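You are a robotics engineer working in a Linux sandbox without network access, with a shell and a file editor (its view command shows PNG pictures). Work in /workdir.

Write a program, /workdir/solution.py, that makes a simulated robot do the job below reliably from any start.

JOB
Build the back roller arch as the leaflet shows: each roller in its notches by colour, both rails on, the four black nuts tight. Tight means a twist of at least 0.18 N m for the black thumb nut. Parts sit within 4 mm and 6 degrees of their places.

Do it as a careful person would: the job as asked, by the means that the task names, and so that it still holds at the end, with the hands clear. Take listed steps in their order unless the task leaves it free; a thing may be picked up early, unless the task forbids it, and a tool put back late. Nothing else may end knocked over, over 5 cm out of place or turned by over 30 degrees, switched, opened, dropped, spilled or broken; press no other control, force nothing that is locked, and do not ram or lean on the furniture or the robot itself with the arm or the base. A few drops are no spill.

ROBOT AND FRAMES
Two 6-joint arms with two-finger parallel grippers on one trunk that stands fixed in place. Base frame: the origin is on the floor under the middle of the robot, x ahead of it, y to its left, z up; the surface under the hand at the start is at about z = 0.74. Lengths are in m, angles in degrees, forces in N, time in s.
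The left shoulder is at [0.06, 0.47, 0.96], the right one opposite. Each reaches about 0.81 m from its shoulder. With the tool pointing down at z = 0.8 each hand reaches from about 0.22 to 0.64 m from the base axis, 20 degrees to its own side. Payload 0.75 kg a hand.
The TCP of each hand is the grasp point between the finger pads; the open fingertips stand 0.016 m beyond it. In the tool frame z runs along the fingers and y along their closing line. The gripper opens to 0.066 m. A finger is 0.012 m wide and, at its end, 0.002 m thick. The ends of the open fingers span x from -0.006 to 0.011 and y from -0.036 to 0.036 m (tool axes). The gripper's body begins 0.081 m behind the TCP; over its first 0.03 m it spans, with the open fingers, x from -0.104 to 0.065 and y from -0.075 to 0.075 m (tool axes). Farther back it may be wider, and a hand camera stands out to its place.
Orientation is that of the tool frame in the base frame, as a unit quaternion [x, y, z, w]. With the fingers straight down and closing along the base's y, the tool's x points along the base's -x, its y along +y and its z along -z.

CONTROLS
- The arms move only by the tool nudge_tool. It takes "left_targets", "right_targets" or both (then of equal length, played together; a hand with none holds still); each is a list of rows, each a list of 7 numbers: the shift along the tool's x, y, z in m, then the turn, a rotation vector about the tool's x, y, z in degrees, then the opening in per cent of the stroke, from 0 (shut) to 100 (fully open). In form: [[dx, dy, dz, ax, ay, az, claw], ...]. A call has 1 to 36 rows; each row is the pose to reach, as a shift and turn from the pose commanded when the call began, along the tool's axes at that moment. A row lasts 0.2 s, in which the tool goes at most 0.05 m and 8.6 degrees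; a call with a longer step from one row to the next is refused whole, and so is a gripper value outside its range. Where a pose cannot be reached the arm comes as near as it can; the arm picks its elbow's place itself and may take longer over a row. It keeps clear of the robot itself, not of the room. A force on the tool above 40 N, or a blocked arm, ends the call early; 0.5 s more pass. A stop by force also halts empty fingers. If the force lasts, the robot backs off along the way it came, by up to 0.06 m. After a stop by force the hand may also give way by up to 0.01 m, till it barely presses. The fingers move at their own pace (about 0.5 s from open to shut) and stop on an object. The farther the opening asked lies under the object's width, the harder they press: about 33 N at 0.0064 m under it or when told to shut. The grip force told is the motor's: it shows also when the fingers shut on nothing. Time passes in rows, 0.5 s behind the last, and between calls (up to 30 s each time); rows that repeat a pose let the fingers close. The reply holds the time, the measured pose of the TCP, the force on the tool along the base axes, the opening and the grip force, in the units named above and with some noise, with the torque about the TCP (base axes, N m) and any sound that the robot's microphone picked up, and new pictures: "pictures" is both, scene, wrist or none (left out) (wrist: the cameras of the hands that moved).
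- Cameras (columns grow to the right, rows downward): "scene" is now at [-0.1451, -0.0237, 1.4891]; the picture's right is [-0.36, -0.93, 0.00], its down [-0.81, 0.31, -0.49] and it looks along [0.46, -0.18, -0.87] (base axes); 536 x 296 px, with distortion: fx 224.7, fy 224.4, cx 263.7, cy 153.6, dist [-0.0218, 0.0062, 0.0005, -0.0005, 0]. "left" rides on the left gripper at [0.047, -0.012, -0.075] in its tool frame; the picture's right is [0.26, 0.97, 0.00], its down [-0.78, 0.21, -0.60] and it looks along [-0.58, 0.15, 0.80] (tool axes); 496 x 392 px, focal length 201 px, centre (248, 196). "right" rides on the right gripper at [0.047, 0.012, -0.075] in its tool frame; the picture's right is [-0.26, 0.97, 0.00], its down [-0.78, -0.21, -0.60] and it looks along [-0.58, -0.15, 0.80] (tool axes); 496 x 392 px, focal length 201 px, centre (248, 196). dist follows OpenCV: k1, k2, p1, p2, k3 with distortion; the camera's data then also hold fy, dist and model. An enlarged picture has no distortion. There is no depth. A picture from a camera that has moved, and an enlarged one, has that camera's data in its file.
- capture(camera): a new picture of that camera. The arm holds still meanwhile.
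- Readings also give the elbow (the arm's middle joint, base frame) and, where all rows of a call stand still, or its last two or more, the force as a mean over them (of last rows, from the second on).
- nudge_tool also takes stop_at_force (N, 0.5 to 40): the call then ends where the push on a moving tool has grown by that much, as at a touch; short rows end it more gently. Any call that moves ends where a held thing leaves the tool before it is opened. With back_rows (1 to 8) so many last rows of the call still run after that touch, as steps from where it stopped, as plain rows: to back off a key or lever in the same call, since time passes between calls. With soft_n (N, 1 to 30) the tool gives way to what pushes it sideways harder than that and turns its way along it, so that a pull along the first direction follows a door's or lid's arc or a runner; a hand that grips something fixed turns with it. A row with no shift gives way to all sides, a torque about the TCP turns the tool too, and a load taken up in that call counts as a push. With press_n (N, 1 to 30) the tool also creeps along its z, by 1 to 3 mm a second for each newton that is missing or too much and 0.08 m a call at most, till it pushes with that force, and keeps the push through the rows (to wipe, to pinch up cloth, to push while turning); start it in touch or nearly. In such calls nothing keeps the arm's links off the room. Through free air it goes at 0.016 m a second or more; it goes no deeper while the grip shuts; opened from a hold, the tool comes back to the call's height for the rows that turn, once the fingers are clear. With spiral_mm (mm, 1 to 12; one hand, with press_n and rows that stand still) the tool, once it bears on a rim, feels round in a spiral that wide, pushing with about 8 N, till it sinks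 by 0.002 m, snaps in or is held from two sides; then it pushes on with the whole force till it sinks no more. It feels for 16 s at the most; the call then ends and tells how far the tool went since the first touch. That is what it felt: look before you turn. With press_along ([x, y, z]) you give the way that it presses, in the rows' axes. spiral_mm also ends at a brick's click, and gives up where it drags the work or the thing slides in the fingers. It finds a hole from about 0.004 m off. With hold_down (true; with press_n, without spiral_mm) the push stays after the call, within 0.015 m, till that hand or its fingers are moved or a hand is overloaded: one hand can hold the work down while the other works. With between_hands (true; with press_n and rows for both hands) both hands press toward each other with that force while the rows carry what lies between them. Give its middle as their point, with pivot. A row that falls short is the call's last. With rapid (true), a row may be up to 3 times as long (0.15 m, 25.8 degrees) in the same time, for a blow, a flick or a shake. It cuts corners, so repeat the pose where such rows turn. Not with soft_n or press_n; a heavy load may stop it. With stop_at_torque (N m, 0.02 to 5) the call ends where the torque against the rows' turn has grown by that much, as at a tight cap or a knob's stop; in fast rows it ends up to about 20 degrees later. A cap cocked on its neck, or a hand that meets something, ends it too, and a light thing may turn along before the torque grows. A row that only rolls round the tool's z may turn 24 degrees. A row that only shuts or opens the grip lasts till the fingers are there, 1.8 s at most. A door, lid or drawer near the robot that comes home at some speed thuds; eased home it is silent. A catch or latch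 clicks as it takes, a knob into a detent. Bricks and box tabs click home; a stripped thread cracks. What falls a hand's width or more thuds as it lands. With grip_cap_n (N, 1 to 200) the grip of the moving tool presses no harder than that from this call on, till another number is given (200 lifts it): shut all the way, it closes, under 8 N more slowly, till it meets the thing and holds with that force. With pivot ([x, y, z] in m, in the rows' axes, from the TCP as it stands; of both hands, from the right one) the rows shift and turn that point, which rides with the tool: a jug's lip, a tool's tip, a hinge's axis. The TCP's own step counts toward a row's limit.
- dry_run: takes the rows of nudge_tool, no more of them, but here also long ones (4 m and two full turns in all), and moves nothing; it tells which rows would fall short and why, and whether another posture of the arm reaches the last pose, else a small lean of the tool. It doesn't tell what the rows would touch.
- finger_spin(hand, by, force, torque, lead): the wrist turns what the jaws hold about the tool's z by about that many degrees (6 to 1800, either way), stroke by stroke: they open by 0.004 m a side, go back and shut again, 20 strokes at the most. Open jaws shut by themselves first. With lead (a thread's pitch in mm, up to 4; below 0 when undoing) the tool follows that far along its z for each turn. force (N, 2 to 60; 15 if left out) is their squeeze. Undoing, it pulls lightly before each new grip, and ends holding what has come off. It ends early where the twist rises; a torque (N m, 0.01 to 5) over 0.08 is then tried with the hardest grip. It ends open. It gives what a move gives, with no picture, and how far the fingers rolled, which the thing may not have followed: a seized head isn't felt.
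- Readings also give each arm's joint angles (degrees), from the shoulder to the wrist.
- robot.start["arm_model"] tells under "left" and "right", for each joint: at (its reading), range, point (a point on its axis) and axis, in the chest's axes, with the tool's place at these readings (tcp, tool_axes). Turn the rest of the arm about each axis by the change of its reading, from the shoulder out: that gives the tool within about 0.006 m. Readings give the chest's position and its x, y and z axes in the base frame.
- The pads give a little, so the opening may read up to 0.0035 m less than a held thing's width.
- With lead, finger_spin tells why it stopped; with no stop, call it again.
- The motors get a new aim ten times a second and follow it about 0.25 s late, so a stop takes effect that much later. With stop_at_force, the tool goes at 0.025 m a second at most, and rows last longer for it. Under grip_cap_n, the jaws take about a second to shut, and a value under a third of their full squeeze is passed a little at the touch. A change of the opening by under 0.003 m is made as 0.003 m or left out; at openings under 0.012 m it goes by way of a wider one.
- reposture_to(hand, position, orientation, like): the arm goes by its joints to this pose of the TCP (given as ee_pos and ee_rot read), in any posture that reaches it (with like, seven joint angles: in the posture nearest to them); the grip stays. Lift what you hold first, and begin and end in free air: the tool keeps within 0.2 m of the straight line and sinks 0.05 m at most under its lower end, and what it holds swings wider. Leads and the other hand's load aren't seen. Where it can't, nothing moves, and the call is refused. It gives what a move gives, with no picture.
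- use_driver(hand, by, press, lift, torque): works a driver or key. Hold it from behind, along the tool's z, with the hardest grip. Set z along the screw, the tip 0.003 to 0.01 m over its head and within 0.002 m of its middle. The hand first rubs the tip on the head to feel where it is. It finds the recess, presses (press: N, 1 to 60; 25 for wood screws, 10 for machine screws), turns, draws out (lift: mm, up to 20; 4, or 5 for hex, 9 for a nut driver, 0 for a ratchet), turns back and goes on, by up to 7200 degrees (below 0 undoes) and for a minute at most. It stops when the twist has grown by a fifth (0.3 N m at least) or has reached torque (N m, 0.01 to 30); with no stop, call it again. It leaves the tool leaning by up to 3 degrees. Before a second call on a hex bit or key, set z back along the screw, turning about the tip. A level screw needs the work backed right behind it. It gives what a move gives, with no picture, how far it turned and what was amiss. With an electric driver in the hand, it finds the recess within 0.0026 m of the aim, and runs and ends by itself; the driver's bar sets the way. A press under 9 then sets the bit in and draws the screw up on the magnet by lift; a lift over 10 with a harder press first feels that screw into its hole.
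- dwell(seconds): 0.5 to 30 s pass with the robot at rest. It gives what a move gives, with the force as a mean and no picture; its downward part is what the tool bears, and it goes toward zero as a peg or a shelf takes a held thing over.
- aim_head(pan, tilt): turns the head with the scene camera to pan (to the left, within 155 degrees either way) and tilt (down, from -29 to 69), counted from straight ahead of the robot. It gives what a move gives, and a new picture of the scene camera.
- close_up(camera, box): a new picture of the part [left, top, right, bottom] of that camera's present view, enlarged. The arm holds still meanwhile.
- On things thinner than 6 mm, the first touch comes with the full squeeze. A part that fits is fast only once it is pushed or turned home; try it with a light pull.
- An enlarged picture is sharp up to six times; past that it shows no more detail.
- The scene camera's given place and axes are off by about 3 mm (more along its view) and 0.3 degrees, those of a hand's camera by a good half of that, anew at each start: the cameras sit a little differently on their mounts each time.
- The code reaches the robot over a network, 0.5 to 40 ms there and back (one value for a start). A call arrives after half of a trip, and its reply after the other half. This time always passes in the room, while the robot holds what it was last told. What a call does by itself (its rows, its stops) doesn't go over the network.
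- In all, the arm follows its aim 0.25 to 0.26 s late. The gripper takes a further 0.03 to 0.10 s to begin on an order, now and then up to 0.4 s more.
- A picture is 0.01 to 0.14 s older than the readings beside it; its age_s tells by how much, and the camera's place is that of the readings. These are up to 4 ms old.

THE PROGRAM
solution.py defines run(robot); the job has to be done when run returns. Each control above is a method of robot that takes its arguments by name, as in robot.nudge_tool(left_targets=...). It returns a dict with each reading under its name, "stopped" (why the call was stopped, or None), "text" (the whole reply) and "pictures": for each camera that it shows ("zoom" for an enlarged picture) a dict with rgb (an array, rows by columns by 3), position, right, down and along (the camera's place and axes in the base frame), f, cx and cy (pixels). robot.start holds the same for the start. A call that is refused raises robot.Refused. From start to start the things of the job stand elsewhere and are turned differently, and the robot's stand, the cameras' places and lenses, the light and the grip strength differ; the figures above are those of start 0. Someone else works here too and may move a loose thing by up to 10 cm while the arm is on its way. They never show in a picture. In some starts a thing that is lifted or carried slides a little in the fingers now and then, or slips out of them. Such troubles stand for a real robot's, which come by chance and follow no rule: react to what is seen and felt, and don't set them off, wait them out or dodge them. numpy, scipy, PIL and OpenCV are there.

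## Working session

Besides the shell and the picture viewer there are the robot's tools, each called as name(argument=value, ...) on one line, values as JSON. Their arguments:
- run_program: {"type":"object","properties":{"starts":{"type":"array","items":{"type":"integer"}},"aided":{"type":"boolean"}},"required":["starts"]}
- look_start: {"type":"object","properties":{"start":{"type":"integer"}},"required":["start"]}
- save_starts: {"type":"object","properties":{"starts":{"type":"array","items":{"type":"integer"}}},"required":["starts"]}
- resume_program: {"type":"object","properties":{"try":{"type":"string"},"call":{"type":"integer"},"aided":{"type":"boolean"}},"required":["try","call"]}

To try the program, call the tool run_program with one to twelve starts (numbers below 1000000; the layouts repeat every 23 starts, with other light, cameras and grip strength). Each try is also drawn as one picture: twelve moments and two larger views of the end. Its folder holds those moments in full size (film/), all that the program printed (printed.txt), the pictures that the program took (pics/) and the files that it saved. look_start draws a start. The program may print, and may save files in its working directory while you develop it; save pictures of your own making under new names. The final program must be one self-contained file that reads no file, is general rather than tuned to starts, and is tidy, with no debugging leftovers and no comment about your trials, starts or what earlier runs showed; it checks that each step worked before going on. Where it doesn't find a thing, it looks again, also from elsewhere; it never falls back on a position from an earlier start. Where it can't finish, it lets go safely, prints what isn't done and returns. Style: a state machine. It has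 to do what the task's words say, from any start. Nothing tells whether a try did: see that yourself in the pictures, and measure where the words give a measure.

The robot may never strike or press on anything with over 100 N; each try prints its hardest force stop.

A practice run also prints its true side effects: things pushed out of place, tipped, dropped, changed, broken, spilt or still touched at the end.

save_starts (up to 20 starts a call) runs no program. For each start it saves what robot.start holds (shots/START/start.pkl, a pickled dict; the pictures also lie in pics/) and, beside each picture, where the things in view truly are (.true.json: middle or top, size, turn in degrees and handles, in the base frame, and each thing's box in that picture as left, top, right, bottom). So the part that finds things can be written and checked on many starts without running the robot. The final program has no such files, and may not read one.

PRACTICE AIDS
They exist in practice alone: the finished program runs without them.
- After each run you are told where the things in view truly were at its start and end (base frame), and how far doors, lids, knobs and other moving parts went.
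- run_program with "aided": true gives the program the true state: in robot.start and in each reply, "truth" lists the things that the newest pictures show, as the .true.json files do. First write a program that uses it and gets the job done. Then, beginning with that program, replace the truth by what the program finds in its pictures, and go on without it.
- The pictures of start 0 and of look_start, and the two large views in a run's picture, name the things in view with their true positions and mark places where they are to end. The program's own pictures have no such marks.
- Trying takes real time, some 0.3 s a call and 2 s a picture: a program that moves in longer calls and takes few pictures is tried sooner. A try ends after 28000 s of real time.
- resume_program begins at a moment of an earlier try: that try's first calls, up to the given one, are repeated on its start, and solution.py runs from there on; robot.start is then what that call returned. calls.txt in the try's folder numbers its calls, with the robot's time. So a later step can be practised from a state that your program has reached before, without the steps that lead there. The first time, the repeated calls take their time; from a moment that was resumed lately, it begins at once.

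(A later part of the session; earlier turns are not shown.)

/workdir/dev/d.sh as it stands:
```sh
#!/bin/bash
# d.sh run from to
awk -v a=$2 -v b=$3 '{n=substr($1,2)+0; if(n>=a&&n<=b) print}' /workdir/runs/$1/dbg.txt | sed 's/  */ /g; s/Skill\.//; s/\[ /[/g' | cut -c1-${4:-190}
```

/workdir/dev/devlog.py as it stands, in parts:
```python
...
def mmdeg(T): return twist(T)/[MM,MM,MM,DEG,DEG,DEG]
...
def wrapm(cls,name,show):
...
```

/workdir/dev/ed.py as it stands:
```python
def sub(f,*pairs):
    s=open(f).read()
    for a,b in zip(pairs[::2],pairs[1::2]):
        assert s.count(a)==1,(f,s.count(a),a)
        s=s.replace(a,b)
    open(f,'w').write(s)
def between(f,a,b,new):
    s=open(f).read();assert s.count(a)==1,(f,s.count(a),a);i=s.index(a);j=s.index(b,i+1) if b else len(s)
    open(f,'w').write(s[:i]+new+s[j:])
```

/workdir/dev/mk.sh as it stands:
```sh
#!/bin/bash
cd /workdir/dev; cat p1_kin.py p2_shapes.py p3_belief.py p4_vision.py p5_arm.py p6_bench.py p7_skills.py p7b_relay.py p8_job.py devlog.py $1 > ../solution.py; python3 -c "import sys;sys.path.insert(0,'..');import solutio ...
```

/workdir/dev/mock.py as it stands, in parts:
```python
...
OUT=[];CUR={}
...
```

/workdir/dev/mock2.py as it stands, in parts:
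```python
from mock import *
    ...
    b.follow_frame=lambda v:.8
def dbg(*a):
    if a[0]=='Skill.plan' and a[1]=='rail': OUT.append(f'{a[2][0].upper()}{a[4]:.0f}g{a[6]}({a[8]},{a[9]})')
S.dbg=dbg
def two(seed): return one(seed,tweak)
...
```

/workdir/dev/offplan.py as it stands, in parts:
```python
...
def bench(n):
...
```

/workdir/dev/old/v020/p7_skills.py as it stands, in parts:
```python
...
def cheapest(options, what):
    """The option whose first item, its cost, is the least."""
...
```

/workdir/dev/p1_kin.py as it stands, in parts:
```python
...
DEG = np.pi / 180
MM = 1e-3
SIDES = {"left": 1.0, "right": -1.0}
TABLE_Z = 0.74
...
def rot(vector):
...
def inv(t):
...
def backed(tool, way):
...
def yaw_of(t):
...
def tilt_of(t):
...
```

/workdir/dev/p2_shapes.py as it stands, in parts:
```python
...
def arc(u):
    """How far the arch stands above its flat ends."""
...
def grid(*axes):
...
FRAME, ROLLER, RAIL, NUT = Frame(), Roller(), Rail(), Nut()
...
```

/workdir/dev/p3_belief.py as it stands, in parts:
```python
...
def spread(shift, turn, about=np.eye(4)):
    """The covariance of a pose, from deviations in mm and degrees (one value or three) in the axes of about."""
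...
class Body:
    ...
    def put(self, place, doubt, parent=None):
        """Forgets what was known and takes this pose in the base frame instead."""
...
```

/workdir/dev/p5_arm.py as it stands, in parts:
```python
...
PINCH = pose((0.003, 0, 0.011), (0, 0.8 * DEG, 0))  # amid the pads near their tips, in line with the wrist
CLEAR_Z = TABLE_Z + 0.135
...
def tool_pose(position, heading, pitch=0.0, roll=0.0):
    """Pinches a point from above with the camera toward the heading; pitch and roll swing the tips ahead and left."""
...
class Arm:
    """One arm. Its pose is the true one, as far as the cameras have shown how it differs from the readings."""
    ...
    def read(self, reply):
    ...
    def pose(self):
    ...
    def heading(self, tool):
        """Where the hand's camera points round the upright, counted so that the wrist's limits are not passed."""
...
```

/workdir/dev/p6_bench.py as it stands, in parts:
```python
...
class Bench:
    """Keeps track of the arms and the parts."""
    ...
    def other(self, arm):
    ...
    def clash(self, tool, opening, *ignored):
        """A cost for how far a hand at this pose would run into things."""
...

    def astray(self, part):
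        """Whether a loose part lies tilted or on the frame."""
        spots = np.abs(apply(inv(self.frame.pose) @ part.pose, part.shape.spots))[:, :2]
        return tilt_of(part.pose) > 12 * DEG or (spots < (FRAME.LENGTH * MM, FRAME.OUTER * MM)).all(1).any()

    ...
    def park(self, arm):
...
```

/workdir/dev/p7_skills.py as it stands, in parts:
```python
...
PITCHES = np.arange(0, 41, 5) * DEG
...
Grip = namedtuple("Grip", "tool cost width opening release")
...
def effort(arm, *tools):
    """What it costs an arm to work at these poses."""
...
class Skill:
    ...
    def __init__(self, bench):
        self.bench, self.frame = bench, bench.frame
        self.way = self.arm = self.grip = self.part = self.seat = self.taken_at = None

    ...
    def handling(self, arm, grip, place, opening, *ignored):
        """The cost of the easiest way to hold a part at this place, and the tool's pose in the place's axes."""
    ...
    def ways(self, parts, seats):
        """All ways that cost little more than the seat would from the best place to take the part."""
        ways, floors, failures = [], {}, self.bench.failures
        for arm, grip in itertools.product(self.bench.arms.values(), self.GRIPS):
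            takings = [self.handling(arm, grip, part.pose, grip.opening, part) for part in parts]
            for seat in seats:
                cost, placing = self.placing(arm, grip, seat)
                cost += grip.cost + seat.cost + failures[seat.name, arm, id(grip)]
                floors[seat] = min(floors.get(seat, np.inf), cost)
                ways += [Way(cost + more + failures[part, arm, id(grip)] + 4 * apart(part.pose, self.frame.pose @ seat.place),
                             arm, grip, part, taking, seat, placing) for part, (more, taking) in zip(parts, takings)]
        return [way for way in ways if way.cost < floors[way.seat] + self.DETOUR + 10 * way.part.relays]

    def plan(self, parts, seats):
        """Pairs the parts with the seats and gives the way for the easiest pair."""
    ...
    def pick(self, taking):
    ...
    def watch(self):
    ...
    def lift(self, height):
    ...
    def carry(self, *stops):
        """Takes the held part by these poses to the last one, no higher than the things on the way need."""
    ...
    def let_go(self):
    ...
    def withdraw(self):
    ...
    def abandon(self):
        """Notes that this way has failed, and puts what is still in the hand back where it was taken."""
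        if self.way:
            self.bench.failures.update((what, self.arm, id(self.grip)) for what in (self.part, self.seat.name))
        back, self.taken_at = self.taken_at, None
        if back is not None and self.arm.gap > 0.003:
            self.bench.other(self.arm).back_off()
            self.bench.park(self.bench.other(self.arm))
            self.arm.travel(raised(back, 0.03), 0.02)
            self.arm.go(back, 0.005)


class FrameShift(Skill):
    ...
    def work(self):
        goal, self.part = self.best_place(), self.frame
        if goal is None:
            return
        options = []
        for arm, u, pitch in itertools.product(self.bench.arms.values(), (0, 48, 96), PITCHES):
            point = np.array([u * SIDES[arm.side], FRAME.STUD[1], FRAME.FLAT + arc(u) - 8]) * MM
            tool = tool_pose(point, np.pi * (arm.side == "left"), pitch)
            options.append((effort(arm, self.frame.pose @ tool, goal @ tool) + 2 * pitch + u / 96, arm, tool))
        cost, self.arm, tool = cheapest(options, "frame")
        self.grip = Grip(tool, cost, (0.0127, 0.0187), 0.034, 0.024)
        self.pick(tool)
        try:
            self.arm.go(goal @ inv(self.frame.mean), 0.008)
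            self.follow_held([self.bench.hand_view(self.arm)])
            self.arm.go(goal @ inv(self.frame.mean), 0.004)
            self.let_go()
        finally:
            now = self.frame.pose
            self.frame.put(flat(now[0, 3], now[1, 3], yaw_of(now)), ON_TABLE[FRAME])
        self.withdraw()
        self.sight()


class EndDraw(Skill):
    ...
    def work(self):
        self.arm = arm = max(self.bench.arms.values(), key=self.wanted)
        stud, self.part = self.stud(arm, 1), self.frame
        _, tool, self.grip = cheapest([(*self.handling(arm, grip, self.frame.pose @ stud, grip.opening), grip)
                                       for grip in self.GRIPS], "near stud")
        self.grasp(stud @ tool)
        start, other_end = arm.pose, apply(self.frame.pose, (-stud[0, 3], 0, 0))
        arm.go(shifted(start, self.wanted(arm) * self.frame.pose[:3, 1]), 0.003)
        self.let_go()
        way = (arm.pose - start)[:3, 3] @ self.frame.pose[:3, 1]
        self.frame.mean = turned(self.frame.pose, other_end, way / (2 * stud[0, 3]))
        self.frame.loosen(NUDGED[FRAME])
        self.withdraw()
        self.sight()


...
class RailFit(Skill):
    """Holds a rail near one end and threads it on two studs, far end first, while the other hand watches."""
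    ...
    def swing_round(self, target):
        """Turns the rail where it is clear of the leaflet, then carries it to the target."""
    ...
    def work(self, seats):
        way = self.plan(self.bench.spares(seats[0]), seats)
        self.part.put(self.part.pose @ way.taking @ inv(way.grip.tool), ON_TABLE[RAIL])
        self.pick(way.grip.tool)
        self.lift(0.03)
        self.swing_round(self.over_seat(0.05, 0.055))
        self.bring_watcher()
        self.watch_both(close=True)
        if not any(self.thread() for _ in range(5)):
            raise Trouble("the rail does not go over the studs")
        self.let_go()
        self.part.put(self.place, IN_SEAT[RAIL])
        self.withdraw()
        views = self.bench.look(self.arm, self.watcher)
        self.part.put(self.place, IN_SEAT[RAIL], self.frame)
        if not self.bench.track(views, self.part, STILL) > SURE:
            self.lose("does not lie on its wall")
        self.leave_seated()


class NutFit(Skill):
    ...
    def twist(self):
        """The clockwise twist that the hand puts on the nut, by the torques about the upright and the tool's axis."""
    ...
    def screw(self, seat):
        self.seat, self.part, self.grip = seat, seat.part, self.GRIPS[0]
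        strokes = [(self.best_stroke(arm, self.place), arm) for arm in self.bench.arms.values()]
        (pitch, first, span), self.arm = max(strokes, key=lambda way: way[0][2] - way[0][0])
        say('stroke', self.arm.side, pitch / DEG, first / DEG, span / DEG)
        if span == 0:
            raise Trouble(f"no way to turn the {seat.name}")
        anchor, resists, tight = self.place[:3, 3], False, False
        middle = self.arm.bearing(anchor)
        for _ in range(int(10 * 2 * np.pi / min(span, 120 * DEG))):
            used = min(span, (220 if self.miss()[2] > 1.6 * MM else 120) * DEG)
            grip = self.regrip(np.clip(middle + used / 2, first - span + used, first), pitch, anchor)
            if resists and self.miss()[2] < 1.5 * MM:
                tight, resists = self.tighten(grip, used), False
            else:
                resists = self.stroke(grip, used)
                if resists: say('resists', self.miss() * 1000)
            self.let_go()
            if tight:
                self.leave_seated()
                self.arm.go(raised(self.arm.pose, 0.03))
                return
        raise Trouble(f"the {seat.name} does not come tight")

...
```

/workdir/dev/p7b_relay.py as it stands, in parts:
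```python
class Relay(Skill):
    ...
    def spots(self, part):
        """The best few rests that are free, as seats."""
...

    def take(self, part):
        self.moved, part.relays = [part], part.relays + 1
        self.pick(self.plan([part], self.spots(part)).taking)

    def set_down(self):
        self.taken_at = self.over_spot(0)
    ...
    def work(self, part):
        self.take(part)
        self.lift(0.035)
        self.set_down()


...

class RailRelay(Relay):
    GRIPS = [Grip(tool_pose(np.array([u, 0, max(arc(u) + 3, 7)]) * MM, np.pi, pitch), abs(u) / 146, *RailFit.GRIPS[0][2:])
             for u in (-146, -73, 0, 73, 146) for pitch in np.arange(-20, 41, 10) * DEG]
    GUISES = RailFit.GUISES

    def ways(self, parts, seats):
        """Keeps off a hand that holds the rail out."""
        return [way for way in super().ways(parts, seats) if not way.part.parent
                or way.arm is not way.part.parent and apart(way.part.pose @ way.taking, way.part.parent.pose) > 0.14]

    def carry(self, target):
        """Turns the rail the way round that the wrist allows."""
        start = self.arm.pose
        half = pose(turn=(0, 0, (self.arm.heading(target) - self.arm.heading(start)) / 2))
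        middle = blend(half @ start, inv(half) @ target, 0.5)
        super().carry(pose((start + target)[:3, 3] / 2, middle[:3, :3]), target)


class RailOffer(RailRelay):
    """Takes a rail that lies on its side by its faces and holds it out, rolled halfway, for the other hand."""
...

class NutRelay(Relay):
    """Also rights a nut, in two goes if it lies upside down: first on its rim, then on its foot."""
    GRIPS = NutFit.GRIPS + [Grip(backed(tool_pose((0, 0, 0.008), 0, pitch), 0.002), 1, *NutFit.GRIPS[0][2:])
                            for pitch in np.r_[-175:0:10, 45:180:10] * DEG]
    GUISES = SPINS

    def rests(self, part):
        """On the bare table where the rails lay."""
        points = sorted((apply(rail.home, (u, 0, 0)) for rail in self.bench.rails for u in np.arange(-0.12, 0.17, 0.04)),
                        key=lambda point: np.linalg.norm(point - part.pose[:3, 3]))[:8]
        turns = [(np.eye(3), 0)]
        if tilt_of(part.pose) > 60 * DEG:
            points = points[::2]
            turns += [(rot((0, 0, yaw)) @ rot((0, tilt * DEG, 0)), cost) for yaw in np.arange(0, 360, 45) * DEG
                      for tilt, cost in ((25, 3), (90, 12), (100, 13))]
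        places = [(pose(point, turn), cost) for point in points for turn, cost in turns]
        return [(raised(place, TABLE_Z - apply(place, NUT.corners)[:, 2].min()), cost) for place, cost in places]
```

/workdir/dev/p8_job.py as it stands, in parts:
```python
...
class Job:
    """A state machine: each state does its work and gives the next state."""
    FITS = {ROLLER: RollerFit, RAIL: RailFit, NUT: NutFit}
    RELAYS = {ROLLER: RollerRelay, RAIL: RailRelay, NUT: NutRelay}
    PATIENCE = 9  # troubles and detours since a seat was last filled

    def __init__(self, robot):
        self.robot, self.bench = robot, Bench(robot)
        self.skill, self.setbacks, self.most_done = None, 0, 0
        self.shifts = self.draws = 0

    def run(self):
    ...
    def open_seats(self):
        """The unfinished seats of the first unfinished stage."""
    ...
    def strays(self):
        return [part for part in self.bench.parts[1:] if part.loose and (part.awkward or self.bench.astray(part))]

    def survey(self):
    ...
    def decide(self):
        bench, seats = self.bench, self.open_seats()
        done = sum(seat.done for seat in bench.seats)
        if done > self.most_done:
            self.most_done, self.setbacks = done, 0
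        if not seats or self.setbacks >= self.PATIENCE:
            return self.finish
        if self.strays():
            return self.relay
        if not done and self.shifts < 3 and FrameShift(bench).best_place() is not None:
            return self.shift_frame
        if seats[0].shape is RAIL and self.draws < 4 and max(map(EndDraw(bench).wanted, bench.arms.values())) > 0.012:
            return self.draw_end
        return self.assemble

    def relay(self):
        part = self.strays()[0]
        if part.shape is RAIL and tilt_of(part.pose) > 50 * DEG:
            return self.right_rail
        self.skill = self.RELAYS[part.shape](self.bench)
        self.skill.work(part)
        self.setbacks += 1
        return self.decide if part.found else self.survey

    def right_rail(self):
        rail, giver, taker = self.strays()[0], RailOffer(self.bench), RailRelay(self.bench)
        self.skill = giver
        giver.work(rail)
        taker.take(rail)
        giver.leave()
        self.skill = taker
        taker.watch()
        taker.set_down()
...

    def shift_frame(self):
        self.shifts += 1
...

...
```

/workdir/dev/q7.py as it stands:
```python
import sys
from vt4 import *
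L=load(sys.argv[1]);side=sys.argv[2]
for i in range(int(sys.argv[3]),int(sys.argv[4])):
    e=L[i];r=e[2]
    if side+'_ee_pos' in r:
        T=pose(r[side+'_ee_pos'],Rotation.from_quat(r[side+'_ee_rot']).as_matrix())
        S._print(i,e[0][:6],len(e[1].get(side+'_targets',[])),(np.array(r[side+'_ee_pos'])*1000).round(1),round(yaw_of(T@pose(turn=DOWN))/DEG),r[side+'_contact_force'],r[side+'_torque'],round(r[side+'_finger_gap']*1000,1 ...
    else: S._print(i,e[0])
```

```bash
cd /workdir/dev; cat > edit10.py <<'E'
from ed import *
sub('p7b_relay.py','''    def take(self, part):
        self.moved, part.relays = [part], part.relays + 1
        self.pick(self.plan([part], self.spots(part)).taking)

''','','''        self.take(part)
''','''        self.moved, part.relays = [part], part.relays + 1
        self.pick(self.plan([part], self.spots(part)).taking)
''')
between('p7b_relay.py','class RailRelay(Relay):','class NutRelay(Relay):','')
open('p7b_relay.py','a').write('''class RailOffer(Skill):
    """Takes a stray rail near one end, by its flanks or its faces, and holds it out for the other hand to fit."""
    GRIPS = [Grip(pose(np.array([u, 0, arc(u) + RAIL.THICK / 2]) * MM, (0, np.arctan(arc(u - 0.5) - arc(u + 0.5)), 0))
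                  @ pose(turn=(roll * DEG, 0, 0)) @ tool_pose((0, 0, 0.0012), 0, pitch * DEG), 0, (0.005, 0.0185),
                  0.026 if roll else 0.034, 0.032)
             for u, roll, pitch in grid((-160, -110), (-90, 0, 90), range(-15, 46, 15))]
    GUISES = RailFit.GUISES

    def takings(self, rail):
        """Ways to take the rail. The hand may lean across its faces, since the squeeze rolls it flush."""
        for arm, grip, lean in itertools.product(self.arms, self.GRIPS, np.arange(-30, 31, 15) * DEG):
            if lean == 0 or grip.opening < 0.03:
                point = (grip.tool @ PINCH)[:3, 3]
                tool = backed(pose(point, (lean, 0, 0)) @ pose(-point) @ grip.tool, 0.005 * abs(lean))
                cost, taking = self.handling(arm, grip._replace(tool=tool), rail.pose, grip.opening, rail)
                yield cost + 8 * abs(lean) + self.bench.failures[rail, arm, id(grip)], arm, grip, tool, taking

    def offer(self):
        """The tool's pose with the rail's free end toward the other hand and rolled to suit both."""
        arm, options = self.arm, []
        for x, yaw, roll in grid((0.35, 0.39), (60, 90, 120), (-50, -40, 0, 40, 50)):
            place = pose((x, 0, TABLE_Z + 0.11), rot((0, 0, -SIDES[arm.side] * yaw * DEG)) @ rot((roll * DEG, 0, 0)))
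            tool, theirs = place @ inv(self.part.mean), [place @ grip.tool for grip in RailFit.GRIPS[2:5]]
            options.append((effort(arm, tool) + min(effort(self.bench.other(arm), other) for other in theirs)
                            + 4 * (tool[2, 2] + theirs[0][2, 2]) + abs(yaw - 90) / 60, tool))
        return cheapest(options, "other hand")[1]

    def work(self, rail):
        _, arm, self.grip, tool, taking = cheapest(self.takings(rail), "rail")
        self.arm, self.part, rail.relays = arm, rail, rail.relays + 1
        rail.put(rail.pose @ taking @ inv(tool), spread(4, 2))
        self.pick(tool)
        rail.mean = rail.mean @ tool @ inv(self.grip.tool)
        self.lift(0.04)
        start, offer = arm.pose, self.offer()
        turn = arm.heading(offer) - arm.heading(start)
        clear = (0.42, 0.16 * SIDES[arm.side], CLEAR_Z)
        self.carry(*(pose(clear, rot((0, 0, share * turn)) @ start[:3, :3]) for share in (0, 0.5, 1)), offer)

    def leave(self):
        self.let_go()
        self.withdraw()
        self.bench.park(self.arm)


''')
sub('p7_skills.py','''        self.bench, self.frame = bench, bench.frame
''','''        self.bench, self.frame, self.arms = bench, bench.frame, list(bench.arms.values())
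''','''        for arm, grip in itertools.product(self.bench.arms.values(), self.GRIPS):
            takings''','''        for arm, grip in itertools.product(self.arms, self.GRIPS):
            takings''','''        if self.way:
            self.bench.failures.update((what, self.arm, id(self.grip)) for what in (self.part, self.seat.name))
''','''        self.bench.failures.update((what, self.arm, id(self.grip)) for what in (self.part, self.seat))
''','failures[seat.name, arm, id(grip)]','failures[seat, arm, id(grip)]',
'itertools.product(self.bench.arms.values(), (0, 48, 96), PITCHES)','itertools.product(self.arms, (0, 48, 96), PITCHES)',
'max(self.bench.arms.values(), key=self.wanted)','max(self.arms, key=self.wanted)',
'for arm in self.bench.arms.values()]\n        (pitch','for arm in self.arms]\n        (pitch',
'''        self.lift(0.03)
        self.swing_round(''','''        self.lift(0.03)
        self.fit()

    def take_over(self, rail, seats):
        """Takes the free end of a rail that the other hand holds out."""
        self.arms, self.GUISES = [self.bench.other(rail.parent)], [pose()]
        self.pick(self.plan([rail], seats).taking)
        self.taken_at = self.frame.pose @ pose((0, 0.12, 0.012)) @ self.way.placing  # on the empty rest

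    def fit(self):
        self.swing_round(''')
sub('p6_bench.py','''    def astray(self, part):
        """Whether a loose part lies tilted or on the frame."""
''','''    def on_frame(self, part):
''','return tilt_of(part.pose) > 12 * DEG or (spots <','return (spots <')
sub('p8_job.py',', RAIL: RailRelay','','''        return [part for part in self.bench.parts[1:] if part.loose and (part.awkward or self.bench.astray(part))]
''','''        """The loose parts of the present stage that can't be taken as usual."""
        return [part for part in self.bench.parts if part.loose and part.shape is self.open_seats()[0].shape
                and (part.awkward or tilt_of(part.pose) > 12 * DEG or self.bench.on_frame(part))]
''','''        if self.strays():
            return self.relay
''','','''        return self.assemble
''','''        if self.strays():
            return self.hand_over if seats[0].shape is RAIL else self.relay
        return self.assemble
''','''        if part.shape is RAIL and tilt_of(part.pose) > 50 * DEG:
            return self.right_rail
''','')
between('p8_job.py','    def right_rail(self):','    def shift_frame(self):','''    def hand_over(self):
        rail, giver, taker = self.strays()[0], RailOffer(self.bench), RailFit(self.bench)
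        self.skill = giver
        giver.work(rail)
        taker.take_over(rail, self.open_seats())
        giver.leave()
        self.skill = taker
        taker.watch()
        taker.fit()
        return self.survey

''')
E
python3 edit10.py; ./mk.sh; python3 - <<'E'
s=open('/workdir/dev/mock2.py').read()
s=s.replace("def dbg(*a):","""_w=RailOffer.pick
def _pk(s,t):
    OUT.append(f'{s.arm.side[0]}:g{[g is s.grip for g in s.GRIPS].index(True)} lean{np.linalg.norm(twist(inv(t)@s.grip.tool)[3:])/DEG:.0f} tilt{180-tilt_of(s.part.pose@t)/DEG:.0f} cl{s.bench.clash(s.part.pose@t,s.grip.opening,s.part):.0f}');_w(s,t)
RailOffer.pick=_pk
_o=RailOffer.offer
def _of(s):
    t=_o(s);p=t@s.part.mean;OUT.append(f'of({p[0,3]:.2f},{yaw_of(p)/DEG:.0f},{tilt_of(p)/DEG:.0f}) turn{(s.arm.heading(t)-s.arm.heading(s.arm.pose))/DEG:.0f}');return t
RailOffer.offer=_of
def dbg(*a):""").replace("and a[1]=='rail'","and 'rail' in a[1]").replace("l[:260]","l.replace(chr(10),' ')[:200]")
open('/workdir/dev/mock2.py','w').write(s)
E
OMP_NUM_THREADS=1 python3 mock2.py "range(30)"
```

```text
0 0.63,-0.09,108 l:g14 lean0 tilt46 cl1 of(0.35,-60,0) turn-35 T[hand_over>carry>go_by>straight>reach] ^^^^^^^^^^^^^^^^^   File "/workdir/solution.py", line 2288, in _f     r=_finds(s,view,part,count,
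1 0.64,-0.12,99 r:g1 lean15 tilt15 cl0 of(0.35,90,50) turn-8 L2g4(55,26) L11g0(6,6) OK 2s
2 0.64,0.05,115 l:g12 lean0 tilt16 cl0 of(0.35,-90,40) turn-35 R2g4(46,26) L10g0(6,6) OK 1s
3 0.54,-0.18,65 r:g16 lean0 tilt1 cl0 of(0.35,90,50) turn28 L2g4(55,26) R10g0(6,6) OK 1s
4 0.61,0.15,133 l:g26 lean0 tilt1 cl0 of(0.35,-90,50) turn-48 R2g4(55,26) L11g0(6,6) OK 1s
5 0.67,0.26,-55 l:g1 lean0 tilt1 cl0 of(0.39,-60,40) turn-5 R3g4(46,26) R10g0(6,6) OK 1s
6 0.60,-0.26,75 r:g16 lean0 tilt1 cl0 of(0.35,90,50) turn20 L2g4(55,26) L10g0(6,6) OK 1s
7 0.54,-0.33,13 r:g1 lean0 tilt1 cl0 of(0.35,90,50) turn78 L3g5(56,31) L10g0(6,6) OK 1s
8 0.39,0.05,-102 r:g11 lean0 tilt1 cl0 of(0.35,90,50) turn12 L7g2(52,16) R10g0(6,6) OK 2s
9 0.62,0.14,-77 l:g1 lean0 tilt1 cl0 of(0.35,-90,50) turn-13 R3g1(51,11) L11g1(11,11) OK 1s
10 0.37,-0.16,-83 l:g1 lean0 tilt1 cl0 of(0.35,-90,50) turn-6 R3g1(51,11) L10g0(6,6) OK 1s
11 0.40,0.10,78 l:g26 lean0 tilt1 cl0 of(0.35,-90,50) turn7 R2g4(55,26) R11g0(6,6) OK 2s
12 0.63,-0.02,-78 l:g3 lean0 tilt31 cl1 of(0.35,-90,40) turn12 R3g2(43,16) R10g0(6,6) OK 1s
13 0.48,0.16,148 l:g11 lean0 tilt1 cl0 of(0.35,-90,50) turn-60 R2g4(55,26) L11g0(6,6) OK 1s
14 0.59,0.25,-86 l:g1 lean0 tilt1 cl0 of(0.35,-90,50) turn-5 R5g2(52,16) R10g0(6,6) OK 1s
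15 0.64,-0.09,84 r:g2 lean0 tilt16 cl0 of(0.35,90,50) turn15 L2g4(55,26) L10g0(6,6) OK 1s
16 0.35,0.25,-94 r:g12 lean0 tilt16 cl0 of(0.35,90,40) turn-5 L3g2(43,16) R10g0(6,6) OK 1s
17 0.62,-0.18,-155 r:g11 lean0 tilt1 cl0 of(0.35,90,50) turn63 L3g2(52,16) L10g0(6,6) OK 1s
18 0.61,-0.24,-28 r:g1 lean0 tilt1 cl0 of(0.35,90,50) turn119 L2g4(55,26) L10g0(6,6) OK 1s
19 0.63,0.17,155 l:g11 lean0 tilt1 cl2 of(0.35,-90,50) turn-66 R2g4(55,26) L11g0(6,6) OK 1s
20 0.65,-0.16,52 r:g1 lean0 tilt1 cl0 of(0.35,90,50) turn40 L10g4(55,26) T[plan>cheapest] l:g20 lean0 tilt8 cl0 of(0.35,-90,0) turn-92 R2g4(26,26) OK 2s
21 0.40,0.07,-108 r:g11 lean0 tilt1 cl0 of(0.39,60,40) turn-14 L4g4(46,26) L11g0(6,6) OK 2s
22 0.45,-0.29,-72 r:g11 lean0 tilt1 cl0 of(0.35,90,50) turn-18 L11g1(51,11) R2g0(6,6) OK 2s
23 0.59,-0.38,-124 r:g11 lean0 tilt1 cl0 of(0.35,90,50) turn35 L11g2(52,16) R2g0(6,6) OK 2s
24 0.58,-0.28,78 r:g1 lean0 tilt1 cl0 of(0.35,90,50) turn15 L2g4(55,26) R10g0(6,6) OK 2s
25 0.59,-0.25,30 r:g16 lean0 tilt1 cl0 of(0.35,90,50) turn63 L10g4(55,26) R2g0(6,6) OK 1s
26 0.52,0.19,122 l:g26 lean0 tilt1 cl0 of(0.35,-90,50) turn-38 R2g4(55,26) R10g0(6,6) OK 1s
27 0.66,-0.12,-94 r:g11 lean15 tilt15 cl0 of(0.35,90,50) turn3 L11g1(51,11) R2g0(6,6) OK 2s
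28 0.67,-0.19,122 r:g26 lean30 tilt30 cl4 of(0.35,90,50) turn145 L5g2(52,16) L10g0(6,6) OK 1s
29 0.63,0.06,67 r:g3 lean0 tilt31 cl7 !finger-3@pick>grasp>go !finger-3@pick>grasp>go !finger-2@hand_over>lift>go of(0.35,60,0) turn25 !jump L2g4(26,26) L10g0(6,6) OK 1s
```

```bash
cd /workdir/dev; cat > edit11.py <<'E'
from ed import *
sub('p7b_relay.py','grid((0.35, 0.39), (60, 90, 120), (-50, -40, 0, 40, 50))','grid((0.35, 0.41, 0.47), (60, 90, 120), (-50, -40, 0, 40, 50))',
'TABLE_Z + 0.11','TABLE_Z + 0.12',
'''            options.append((effort(arm, tool) + min(effort(self.bench.other(arm), other) for other in theirs)
                            + 4 * (tool[2, 2] + theirs[0][2, 2]) + abs(yaw - 90) / 60, tool))
''','''            if min(tilt_of(tool), tilt_of(theirs[-1])) > 115 * DEG:
                options.append((effort(arm, tool) + min(effort(self.bench.other(arm), other) for other in theirs)
                                + 4 * (tool[2, 2] + theirs[0][2, 2]) + abs(yaw - 90) / 60 + 5 * x, tool))
''')
E
python3 edit11.py; ./mk.sh; OMP_NUM_THREADS=1 python3 mock2.py "range(120)" > /tmp/m2.txt; grep -c OK /tmp/m2.txt; grep -E '!|T\[' /tmp/m2.txt; grep -oE 'of\([^)]*\)' /tmp/m2.txt | tr -d - | sort | uniq -c
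```

```text
119
20 0.65,-0.16,52 r:g1 lean0 tilt1 cl0 of(0.35,90,50) turn40 L10g4(55,26) T[plan>cheapest] l:g20 lean0 tilt8 cl0 of(0.35,-90,0) turn-92 R2g4(26,26) OK 2s
29 0.63,0.06,67 r:g3 lean0 tilt31 cl7 !finger-3@pick>grasp>go !finger-3@pick>grasp>go !finger-2@hand_over>lift>go of(0.41,120,50) turn75 L2g4(55,26) L10g0(6,6) OK 1s
38 0.60,-0.16,46 r:g16 lean0 tilt1 cl2 !finger-0@hand_over>lift>go of(0.35,90,50) turn51 L2g4(55,26) R10g0(6,6) OK 1s
63 0.38,0.09,98 l:g26 lean0 tilt1 cl0 of(0.35,-90,50) turn-15 R10g4(55,26) T[plan>cheapest] r:g20 lean0 tilt8 cl0 of(0.35,90,0) turn94 L2g4(26,26) OK 2s
64 0.65,-0.01,81 r:g19 lean0 tilt46 cl1 T[hand_over>_of>offer>cheapest] ^^^^^^^^^^^^^^^^^   File "/workdir/solution.py", line 2289, in _f     r=_finds(s,view,part,count,tumbled)   File "/workdir/solut
66 0.63,0.07,71 r:g3 lean0 tilt31 cl1 of(0.41,120,50) turn68 L10g4(55,26) T[plan>cheapest] l:g20 lean0 tilt8 cl0 of(0.35,-90,0) turn-92 R2g4(26,26) OK 2s
78 0.66,-0.12,105 r:g2 lean30 tilt34 cl2 of(0.35,90,50) turn-13 L10g4(55,26) T[plan>cheapest] l:g20 lean0 tilt8 cl0 of(0.35,-90,0) turn-91 R2g4(26,26) OK 2s
86 0.46,0.34,-135 l:g11 lean0 tilt1 cl0 of(0.35,-90,50) turn-135 R10g4(55,26) T[plan>cheapest] r:g20 lean0 tilt8 cl0 of(0.35,90,0) turn94 L2g4(26,26) OK 2s
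88 0.62,-0.14,27 r:g2 lean0 tilt16 cl2 of(0.35,90,50) turn75 !jump L2g4(55,26) R10g0(6,6) OK 1s
90 0.56,-0.02,99 l:g12 lean0 tilt16 cl0 of(0.35,-90,50) turn-21 !jump R2g4(55,26) R12g0(6,6) OK 1s
91 0.68,-0.10,110 l:g14 lean15 tilt48 cl11 !body-2@pick>grasp>go !body-3@hand_over>lift>go of(0.47,-120,50) turn-67 R2g4(55,26) L11g0(6,6) OK 1s
112 0.41,0.22,69 r:g2 lean0 tilt16 cl0 of(0.35,90,50) turn30 L10g4(55,26) T[plan>cheapest] l:g20 lean0 tilt8 cl0 of(0.35,-90,0) turn-92 R2g4(26,26) OK 2s
      6 of(0.35,90,0)
     10 of(0.35,90,40)
     97 of(0.35,90,50)
      2 of(0.41,120,50)
      5 of(0.41,60,40)
      4 of(0.47,120,50)
      1 of(0.47,60,40)
```

```bash
cd /workdir/dev; sed -i 's/> 115 \* DEG/> 110 * DEG/' p7b_relay.py; ./mk.sh; cat > q19.py <<'E'
from mock2 import *
f0=Arm.follow
def f(a,path,*x,**k):
    q0=np.array([a.q]+list(path));d=np.abs(np.diff(q0,axis=0)).max(1)
    if d.max()>25*DEG:
        i=d.argmax();sys.stdout.write(f'{i}/{len(path)}\n{(q0[max(0,i-3):i+4]/DEG).round()}\n')
    f0(a,path,*x,**k)
Arm.follow=f
for s in (88,90,64): sys.stdout.write(two(s)[:200]+'\n')
E
python3 q19.py
```

```text
44/47
[[ 43.  13. 114.   5.  30. -56.]
 [ 45.  11. 118.  -4.  24. -46.]
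 [ 47.  10. 122. -19.  20. -29.]
 [ 50.   9. 125. -42.  18.  -4.]
 [ 53.   9. 128. -67.  19.  23.]
 [ 55.   9. 130. -81.  21.  38.]
 [ 56.   9. 131. -86.  23.  44.]]
88 0.62,-0.14,27 r:g2 lean0 tilt16 cl2 of(0.35,90,50) turn75 !jump L2g4(55,26) R10g0(6,6) OK 1s
34/37
[[ 42.  13. 115.   1.  27. -58.]
 [ 45.  12. 119.  -8.  22. -48.]
 [ 47.  10. 122. -23.  18. -31.]
 [ 50.   9. 126. -46.  16.  -6.]
 [ 53.   9. 129. -71.  17.  20.]
 [ 55.   9. 131. -84.  19.  35.]
 [ 56.   9. 131. -89.  21.  41.]]
90 0.56,-0.02,99 l:g12 lean0 tilt16 cl0 of(0.35,-90,50) turn-21 !jump R2g4(55,26) R12g0(6,6) OK 1s
64 0.65,-0.01,81 r:g19 lean0 tilt46 cl1 of(0.47,120,50) turn81 L2g4(55,26) L10g0(6,6) OK 1s
```

```bash
cd /workdir/dev; for r in 73 74 76 79; do grep -n "inspect rail" /workdir/runs/031_start$r/dbg.txt | head -2 | cut -c1-200; done; cat > x_t3.py <<'E'
def tweak(job):
    for s in job.bench.seats[8:]: s.done=True;s.part=job.bench.nuts[0]
    ff=Bench.follow_frame
    def f(b,v):
        for s in b.seats[8:]: s.done=False
        r=ff(b,v)
        for s in b.seats[8:]: s.done=True
        return r
    Bench.follow_frame=f
wrapm(RailOffer,'offer',lambda s,r:[s.arm.side,[g is s.grip for g in s.GRIPS].index(True),mmdeg(r@s.part.mean).round()])
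E
python3 res.py 031_start79 399 x_t3.py
```

```text
181:[447 t851] Bench.inspect rail [394.21 -59.52 751.85] True [391. -59. 756.  75. -61. -60.] tilt 91
43:[87 t174] Bench.inspect rail [500.4  273.06 746.88] True [500. 272. 749.   6. 129. 121.] tilt 94
163:[415 t820] Bench.inspect rail [431.85 -42.18 757.04] True [431. -43. 758.  74. -65. -64.] tilt 91
168:[399 t805] Bench.inspect rail [624.11 -20.18 765.38] True [625. -25. 763.  92.  60.  41.] tilt 106
job states [8, 22, 36, 51, 73, 94, 123, 143, 171, 194, 218, 238, 268, 297, 314, 345, 357, 371, 399, 404, 408, 412, 416, 420, 424, 428] -> resume at call 399
```

resume_program(try="031_start79", call=399)

```text
start 79: the program ran to its end; ended at 1067 s after 146 calls; force stops 0; side effects: none; picture: runs/032_start79/film.png
truly, at the start (base frame, m): roller frame middle [0.543, -0.01, 0.771], turned -91.0 degrees; beige roller middle [0.385, 0.009, 0.768], turned -92.0 degrees; teal roller middle [0.378, -0.159, 0.768], turned -92.0 degrees; black roller middle [0.39, 0.121, 0.768], turned -92.0 degrees; black roller middle [0.38, -0.103, 0.768], turned -92.0 degrees; teal roller middle [0.387, 0.065, 0.768], turned -92.0 degrees; beige roller middle [0.383, -0.047, 0.768], turned -92.0 degrees; curved keeper rail middle [0.498, 0.21, 0.765], turned 0.0 degrees; curved keeper rail middle [0.559, -0.218, 0.765], turned -1.0 degrees; black thumb nut middle [0.328, 0.257, 0.747], turned -9.0 degrees; black thumb nut middle [0.62, 0.279, 0.747], turned -81.0 degrees; black thumb nut middle [0.399, -0.288, 0.747], turned -129.0 degrees; black thumb nut middle [0.52, -0.284, 0.747], turned 157.0 degrees; ribbed roller rest middle [0.384, -0.019, 0.745], turned -92.0 degrees
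truly, at the end (base frame, m): roller frame middle [0.495, -0.009, 0.771], turned -91.0 degrees; beige roller middle [0.496, 0.111, 0.767], turned 89.0 degrees; teal roller middle [0.494, -0.08, 0.784], turned -91.0 degrees; black roller middle [0.497, 0.015, 0.793], turned -91.0 degrees; black roller middle [0.494, -0.033, 0.793], turned -91.0 degrees; teal roller middle [0.495, 0.063, 0.784], turned -91.0 degrees; beige roller middle [0.494, -0.129, 0.767], turned -91.0 degrees; curved keeper rail middle [0.44, -0.007, 0.786], turned -91.0 degrees; curved keeper rail middle [0.552, -0.01, 0.785], turned 89.0 degrees; black thumb nut middle [0.328, 0.257, 0.747], turned -9.0 degrees; black thumb nut middle [0.399, -0.288, 0.747], turned -129.0 degrees; black thumb nut middle [0.52, -0.284, 0.747], turned 157.0 degrees; blue plug middle [0.335, -0.418, 0.747], turned -90.0 degrees; yellow plug middle [0.37, -0.418, 0.747], turned -90.0 degrees; green plug middle [0.405, -0.418, 0.747], turned -90.0 degrees; orange plug middle [0.44, -0.418, 0.747], turned -90.0 degrees
[13] Trouble: the rail does not come free
[146] The arch is built.
[146] t 1065.8 cpu 44
```

```bash
cd /workdir/dev; ./d.sh 032_start79 0 90 170 | grep -v " finds "; python3 q7.py 032_start79 right 1 14;python3 q7.py 032_start79 left 1 14 | head -0; python3 lg.py 032_start79 "(1,70)" 6 0.5 True
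```

```text
[3 t812] sight rail [0.87 0.8 ]
[5 t815] sight rail [0.87 0.8 ]
[9 t826] pick rail right 16.00 [626.32 -23.1 763.55]
[13 t835] PRINT Trouble: the rail does not come free
[18 t843] Bench.look_from_head missing ['rail']
[24 t861] Bench.inspect rail [618.36 -26.38 757.16] True [610. -26. 765. 91. 61. 41.] tilt 106
[26 t866] sight rail [0.84 0.68]
[28 t869] sight rail [0.82 0.78]
[31 t874] pick rail right 7.10 [608.47 -24.85 766.33]
[33 t877] follow_held [0.78 0.9 ] in hand [-79.14 64.1 47.11] d [0. 1.4 0.1 -0.5 0.1 0.7] miss [0.]
[33 t877] RailOffer.offer right 18 [470. -0. 860. 30. 52. 111.]
[36 t890] follow_held [0.82 0.87] in hand [-79.08 63.78 47.59] d [0.1 -0.5 0.4 -0.2 -0.2 -0.2] miss [0.]
[36 t890] plan far rail left cost 1.95 grip 4 lean 54 26 
[39 t898] sight rail [0.77 0.71]
[41 t901] sight rail [0.83 0.81]
[44 t906] pick rail left 15.00 [470.68 -0.43 860.46]
[50 t922] follow_held [0.84 0.9 ] in hand [-0.6 0.06 -0.26] d [0.6 0.3 -3.4 0.3 -1.2 -0.1] miss [23.7 5.3 98.9 -19.4 168.4 98.4]
[52 t930] follow_held [0.84 0.86] in hand [-0.81 0.07 -0.02] d [-0.3 -0.1 0.5 0.2 0.3 0. ] miss [-0.9 1.2 54.8 -1. 0. 57.9]
[56 t938] follow_held [0.84 0.84] in hand [-1.14 0.06 -0.25] d [-0.2 -0.2 3.2 -0. 1.1 0. ] miss [-1.6 -0.2 63.5 -1.6 -1.2 59.6]
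[59 t942] follow_held [0.86 0.79] in hand [-1.13 0.05 -0.16] d [-0.1 0.2 -0.1 0. 0. -0.1] miss [0.8 0.7 27.7 0.8 0.4 33.4]
[63 t944] follow_held [0.85 0.84] in hand [-1.16 0.05 -0.11] d [-0.1 -0.3 -0.1 -0.1 -0. 0.1] miss [-0.7 0.3 26.7 -0.8 -0.5 33.1]
[66 t946] follow_held [0.87 0.85] in hand [-1.09 0.05 -0.13] d [0. 0.1 0.5 0. 0.2 -0.1] miss [-0.1 1.2 15.7 -0.3 0.2 28.2]
[69 t949] follow_held [0.87 0.88] in hand [-1.12 0.05 -0.09] d [-0.1 0. 0.2 -0. 0.1 -0. ] miss [-0.9 0.8 12.5 -1.2 -0.3 25.8]
[72 t951] follow_held [0.87 0.87] in hand [-1.13 0.04 -0.02] d [-0.1 0.1 -0.1 -0. -0. -0. ] miss [0.2 0.8 8.6 -0.2 1.4 24.2]
[75 t954] follow_held [0.85 0.81] in hand [-1.09 0.05 -0.07] d [0.1 -0.2 0. 0. -0. 0.1] miss [-1.4 -1.1 12.1 -1.7 -2.1 26.7]
[78 t956] follow_held [0.85 0.84] in hand [-1.16 0.04 -0.03] d [-0.1 0.3 -0.1 -0. -0. -0.1] miss [-0.3 0.6 10.1 -0.7 0.2 24.6]
[81 t959] follow_held [0.86 0.86] in hand [-0.92 0.04 -0.04] d [0.2 0.1 -0.2 -0. -0. -0. ] miss [0.5 0.6 5.9 0.4 -0.3 11.5]
[84 t962] follow_held [0.86 0.86] in hand [-0.96 0.04 0.45] d [-0.4 0.2 0.3 -0.4 0.3 -0.1] miss [-1.1 0.1 5.5 -1.1 -0.9 4.4]
[89 t969] SEATED far rail [0.86 0.84] [-0.5 -0.7 0.3 0.1 0. 0. ]
1 repost 0 [483.8 -61.6 896.6] 43 [3.1, 3.3, 0.6] [-0.09, 0.01, -0.04] 66.0 
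2 nudge_ 26 [ 562.5 -185.9  860.3] 57 [-5.2, -2.7, -1.7] [0.01, -0.16, -0.04] 25.8 
3 capture
4 nudge_ 10 [ 555.7 -178.9  812.5] 57 [3.9, 1.8, -1.0] [-0.01, 0.1, 0.02] 25.8 
5 capture
6 nudge_ 6 [ 558.  -179.   814.1] 57 [4.0, 1.4, -0.8] [-0.06, 0.05, 0.04] 25.8 
7 nudge_ 9 [ 553.9 -168.2  782.1] 57 [0.7, 0.5, -0.2] [-0.02, -0.02, 0.04] 25.8 
8 capture
9 nudge_ 4 [ 555.4 -170.5  781.8] 57 [4.9, 2.5, -1.9] [-0.19, -0.23, 0.06] 16.0 
10 nudge_ 10 [ 546.9 -173.1  788.1] 57 [19.5, 9.4, -13.2] [-0.31, -0.22, 0.08] 16.0 
11 nudge_ 4 [ 546.7 -173.7  787.6] 58 [0.4, 0.8, -6.0] [-0.15, -0.08, -0.01] 15.6 
12 nudge_ 3 [ 547.2 -172.   790.1] 58 [-5.3, -2.2, -0.5] [0.04, -0.13, 0.0] 31.6 
13 nudge_ 14 [ 553.1 -179.2  839.8] 58 [0.2, 0.2, -0.7] [-0.01, -0.04, -0.04] 31.6 Exception ignored on flushing sys.stdout:
BrokenPipeError: [Errno 32] Broken pipe
```

View /workdir/v/a.png

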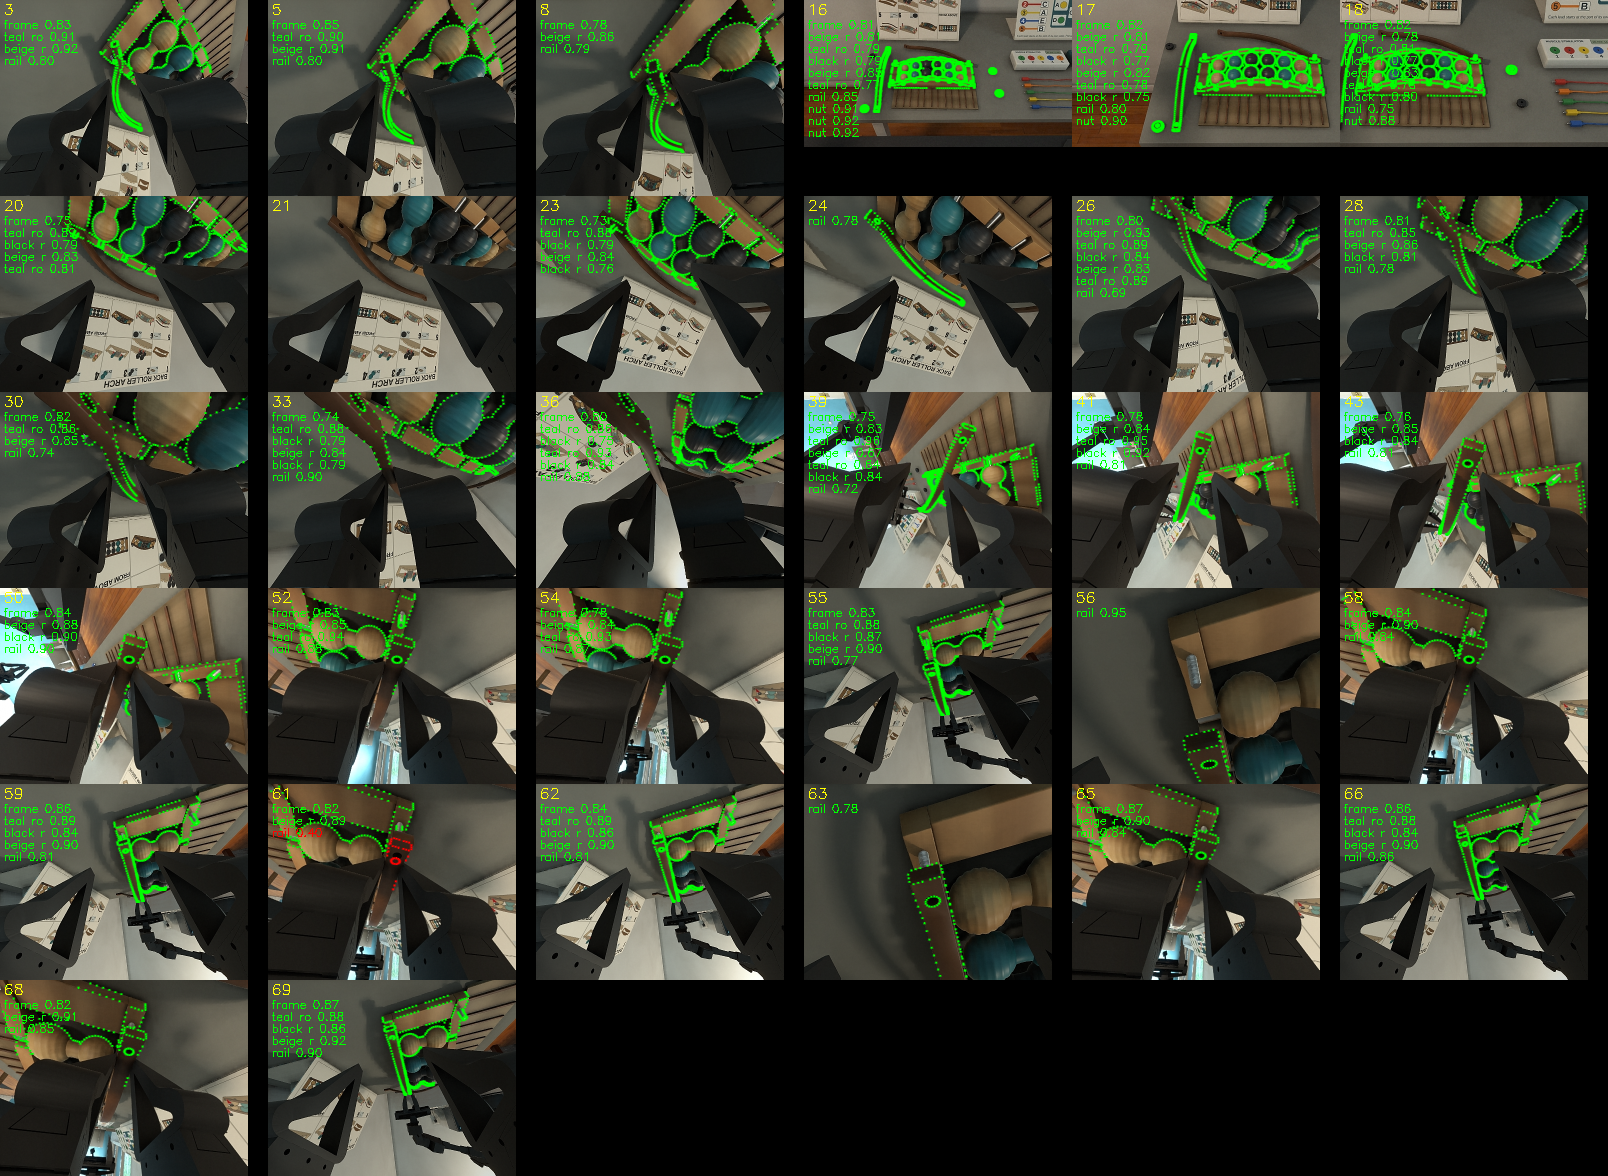

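```bash
cd /workdir/dev; python3 res.py 031_start73 447 x_t3.py
```

```text
job states [8, 26, 51, 75, 101, 119, 142, 169, 195, 213, 232, 262, 289, 310, 374, 421, 447, 452, 456, 460, 464, 468, 472, 476] -> resume at call 447
```

resume_program(try="031_start73", call=447)

```text
start 73: the program ran to its end; ended at 984 s after 73 calls; force stops 1, the hardest at 40 N; side effects: none; picture: runs/033_start73/film.png
truly, at the start (base frame, m): roller frame middle [0.589, -0.122, 0.771], turned -87.0 degrees; beige roller middle [0.368, -0.088, 0.768], turned -89.0 degrees; teal roller middle [0.37, -0.256, 0.768], turned -89.0 degrees; black roller middle [0.366, 0.024, 0.768], turned -89.0 degrees; black roller middle [0.37, -0.2, 0.768], turned -89.0 degrees; teal roller middle [0.367, -0.032, 0.768], turned -89.0 degrees; beige roller middle [0.369, -0.144, 0.768], turned -89.0 degrees; curved keeper rail middle [0.491, 0.093, 0.765], turned 2.0 degrees; curved keeper rail middle [0.51, -0.352, 0.765], turned 2.0 degrees; black thumb nut middle [0.366, 0.148, 0.747], turned -49.0 degrees; black thumb nut middle [0.655, 0.145, 0.747], turned 37.0 degrees; black thumb nut middle [0.515, -0.431, 0.747], turned -41.0 degrees; black thumb nut middle [0.611, -0.431, 0.747], turned -140.0 degrees; ribbed roller rest middle [0.368, -0.116, 0.745], turned -89.0 degrees; blue plug middle [0.335, -0.518, 0.747], turned -90.0 degrees; yellow plug middle [0.37, -0.518, 0.747], turned -90.0 degrees
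truly, at the end (base frame, m): roller frame middle [0.485, -0.101, 0.771], turned -83.0 degrees; beige roller middle [0.473, 0.019, 0.767], turned -83.0 degrees; teal roller middle [0.494, -0.173, 0.784], turned -83.0 degrees; black roller middle [0.481, -0.077, 0.793], turned -83.0 degrees; black roller middle [0.487, -0.125, 0.793], turned -83.0 degrees; teal roller middle [0.478, -0.03, 0.784], turned 97.0 degrees; beige roller middle [0.5, -0.221, 0.767], turned 97.0 degrees; curved keeper rail middle [0.428, -0.108, 0.786], turned -83.0 degrees; curved keeper rail middle [0.54, -0.095, 0.785], turned 96.0 degrees; black thumb nut middle [0.366, 0.148, 0.747], turned -49.0 degrees; black thumb nut middle [0.515, -0.431, 0.747], turned -41.0 degrees; black thumb nut middle [0.611, -0.431, 0.747], turned -140.0 degrees; blue plug middle [0.335, -0.518, 0.747], turned -90.0 degrees; yellow plug middle [0.37, -0.518, 0.747], turned -90.0 degrees; green plug middle [0.405, -0.518, 0.747], turned -90.0 degrees; orange plug middle [0.44, -0.518, 0.747], turned -90.0 degrees
[73] The arch is built.
[73] t 982.6 cpu 17
```

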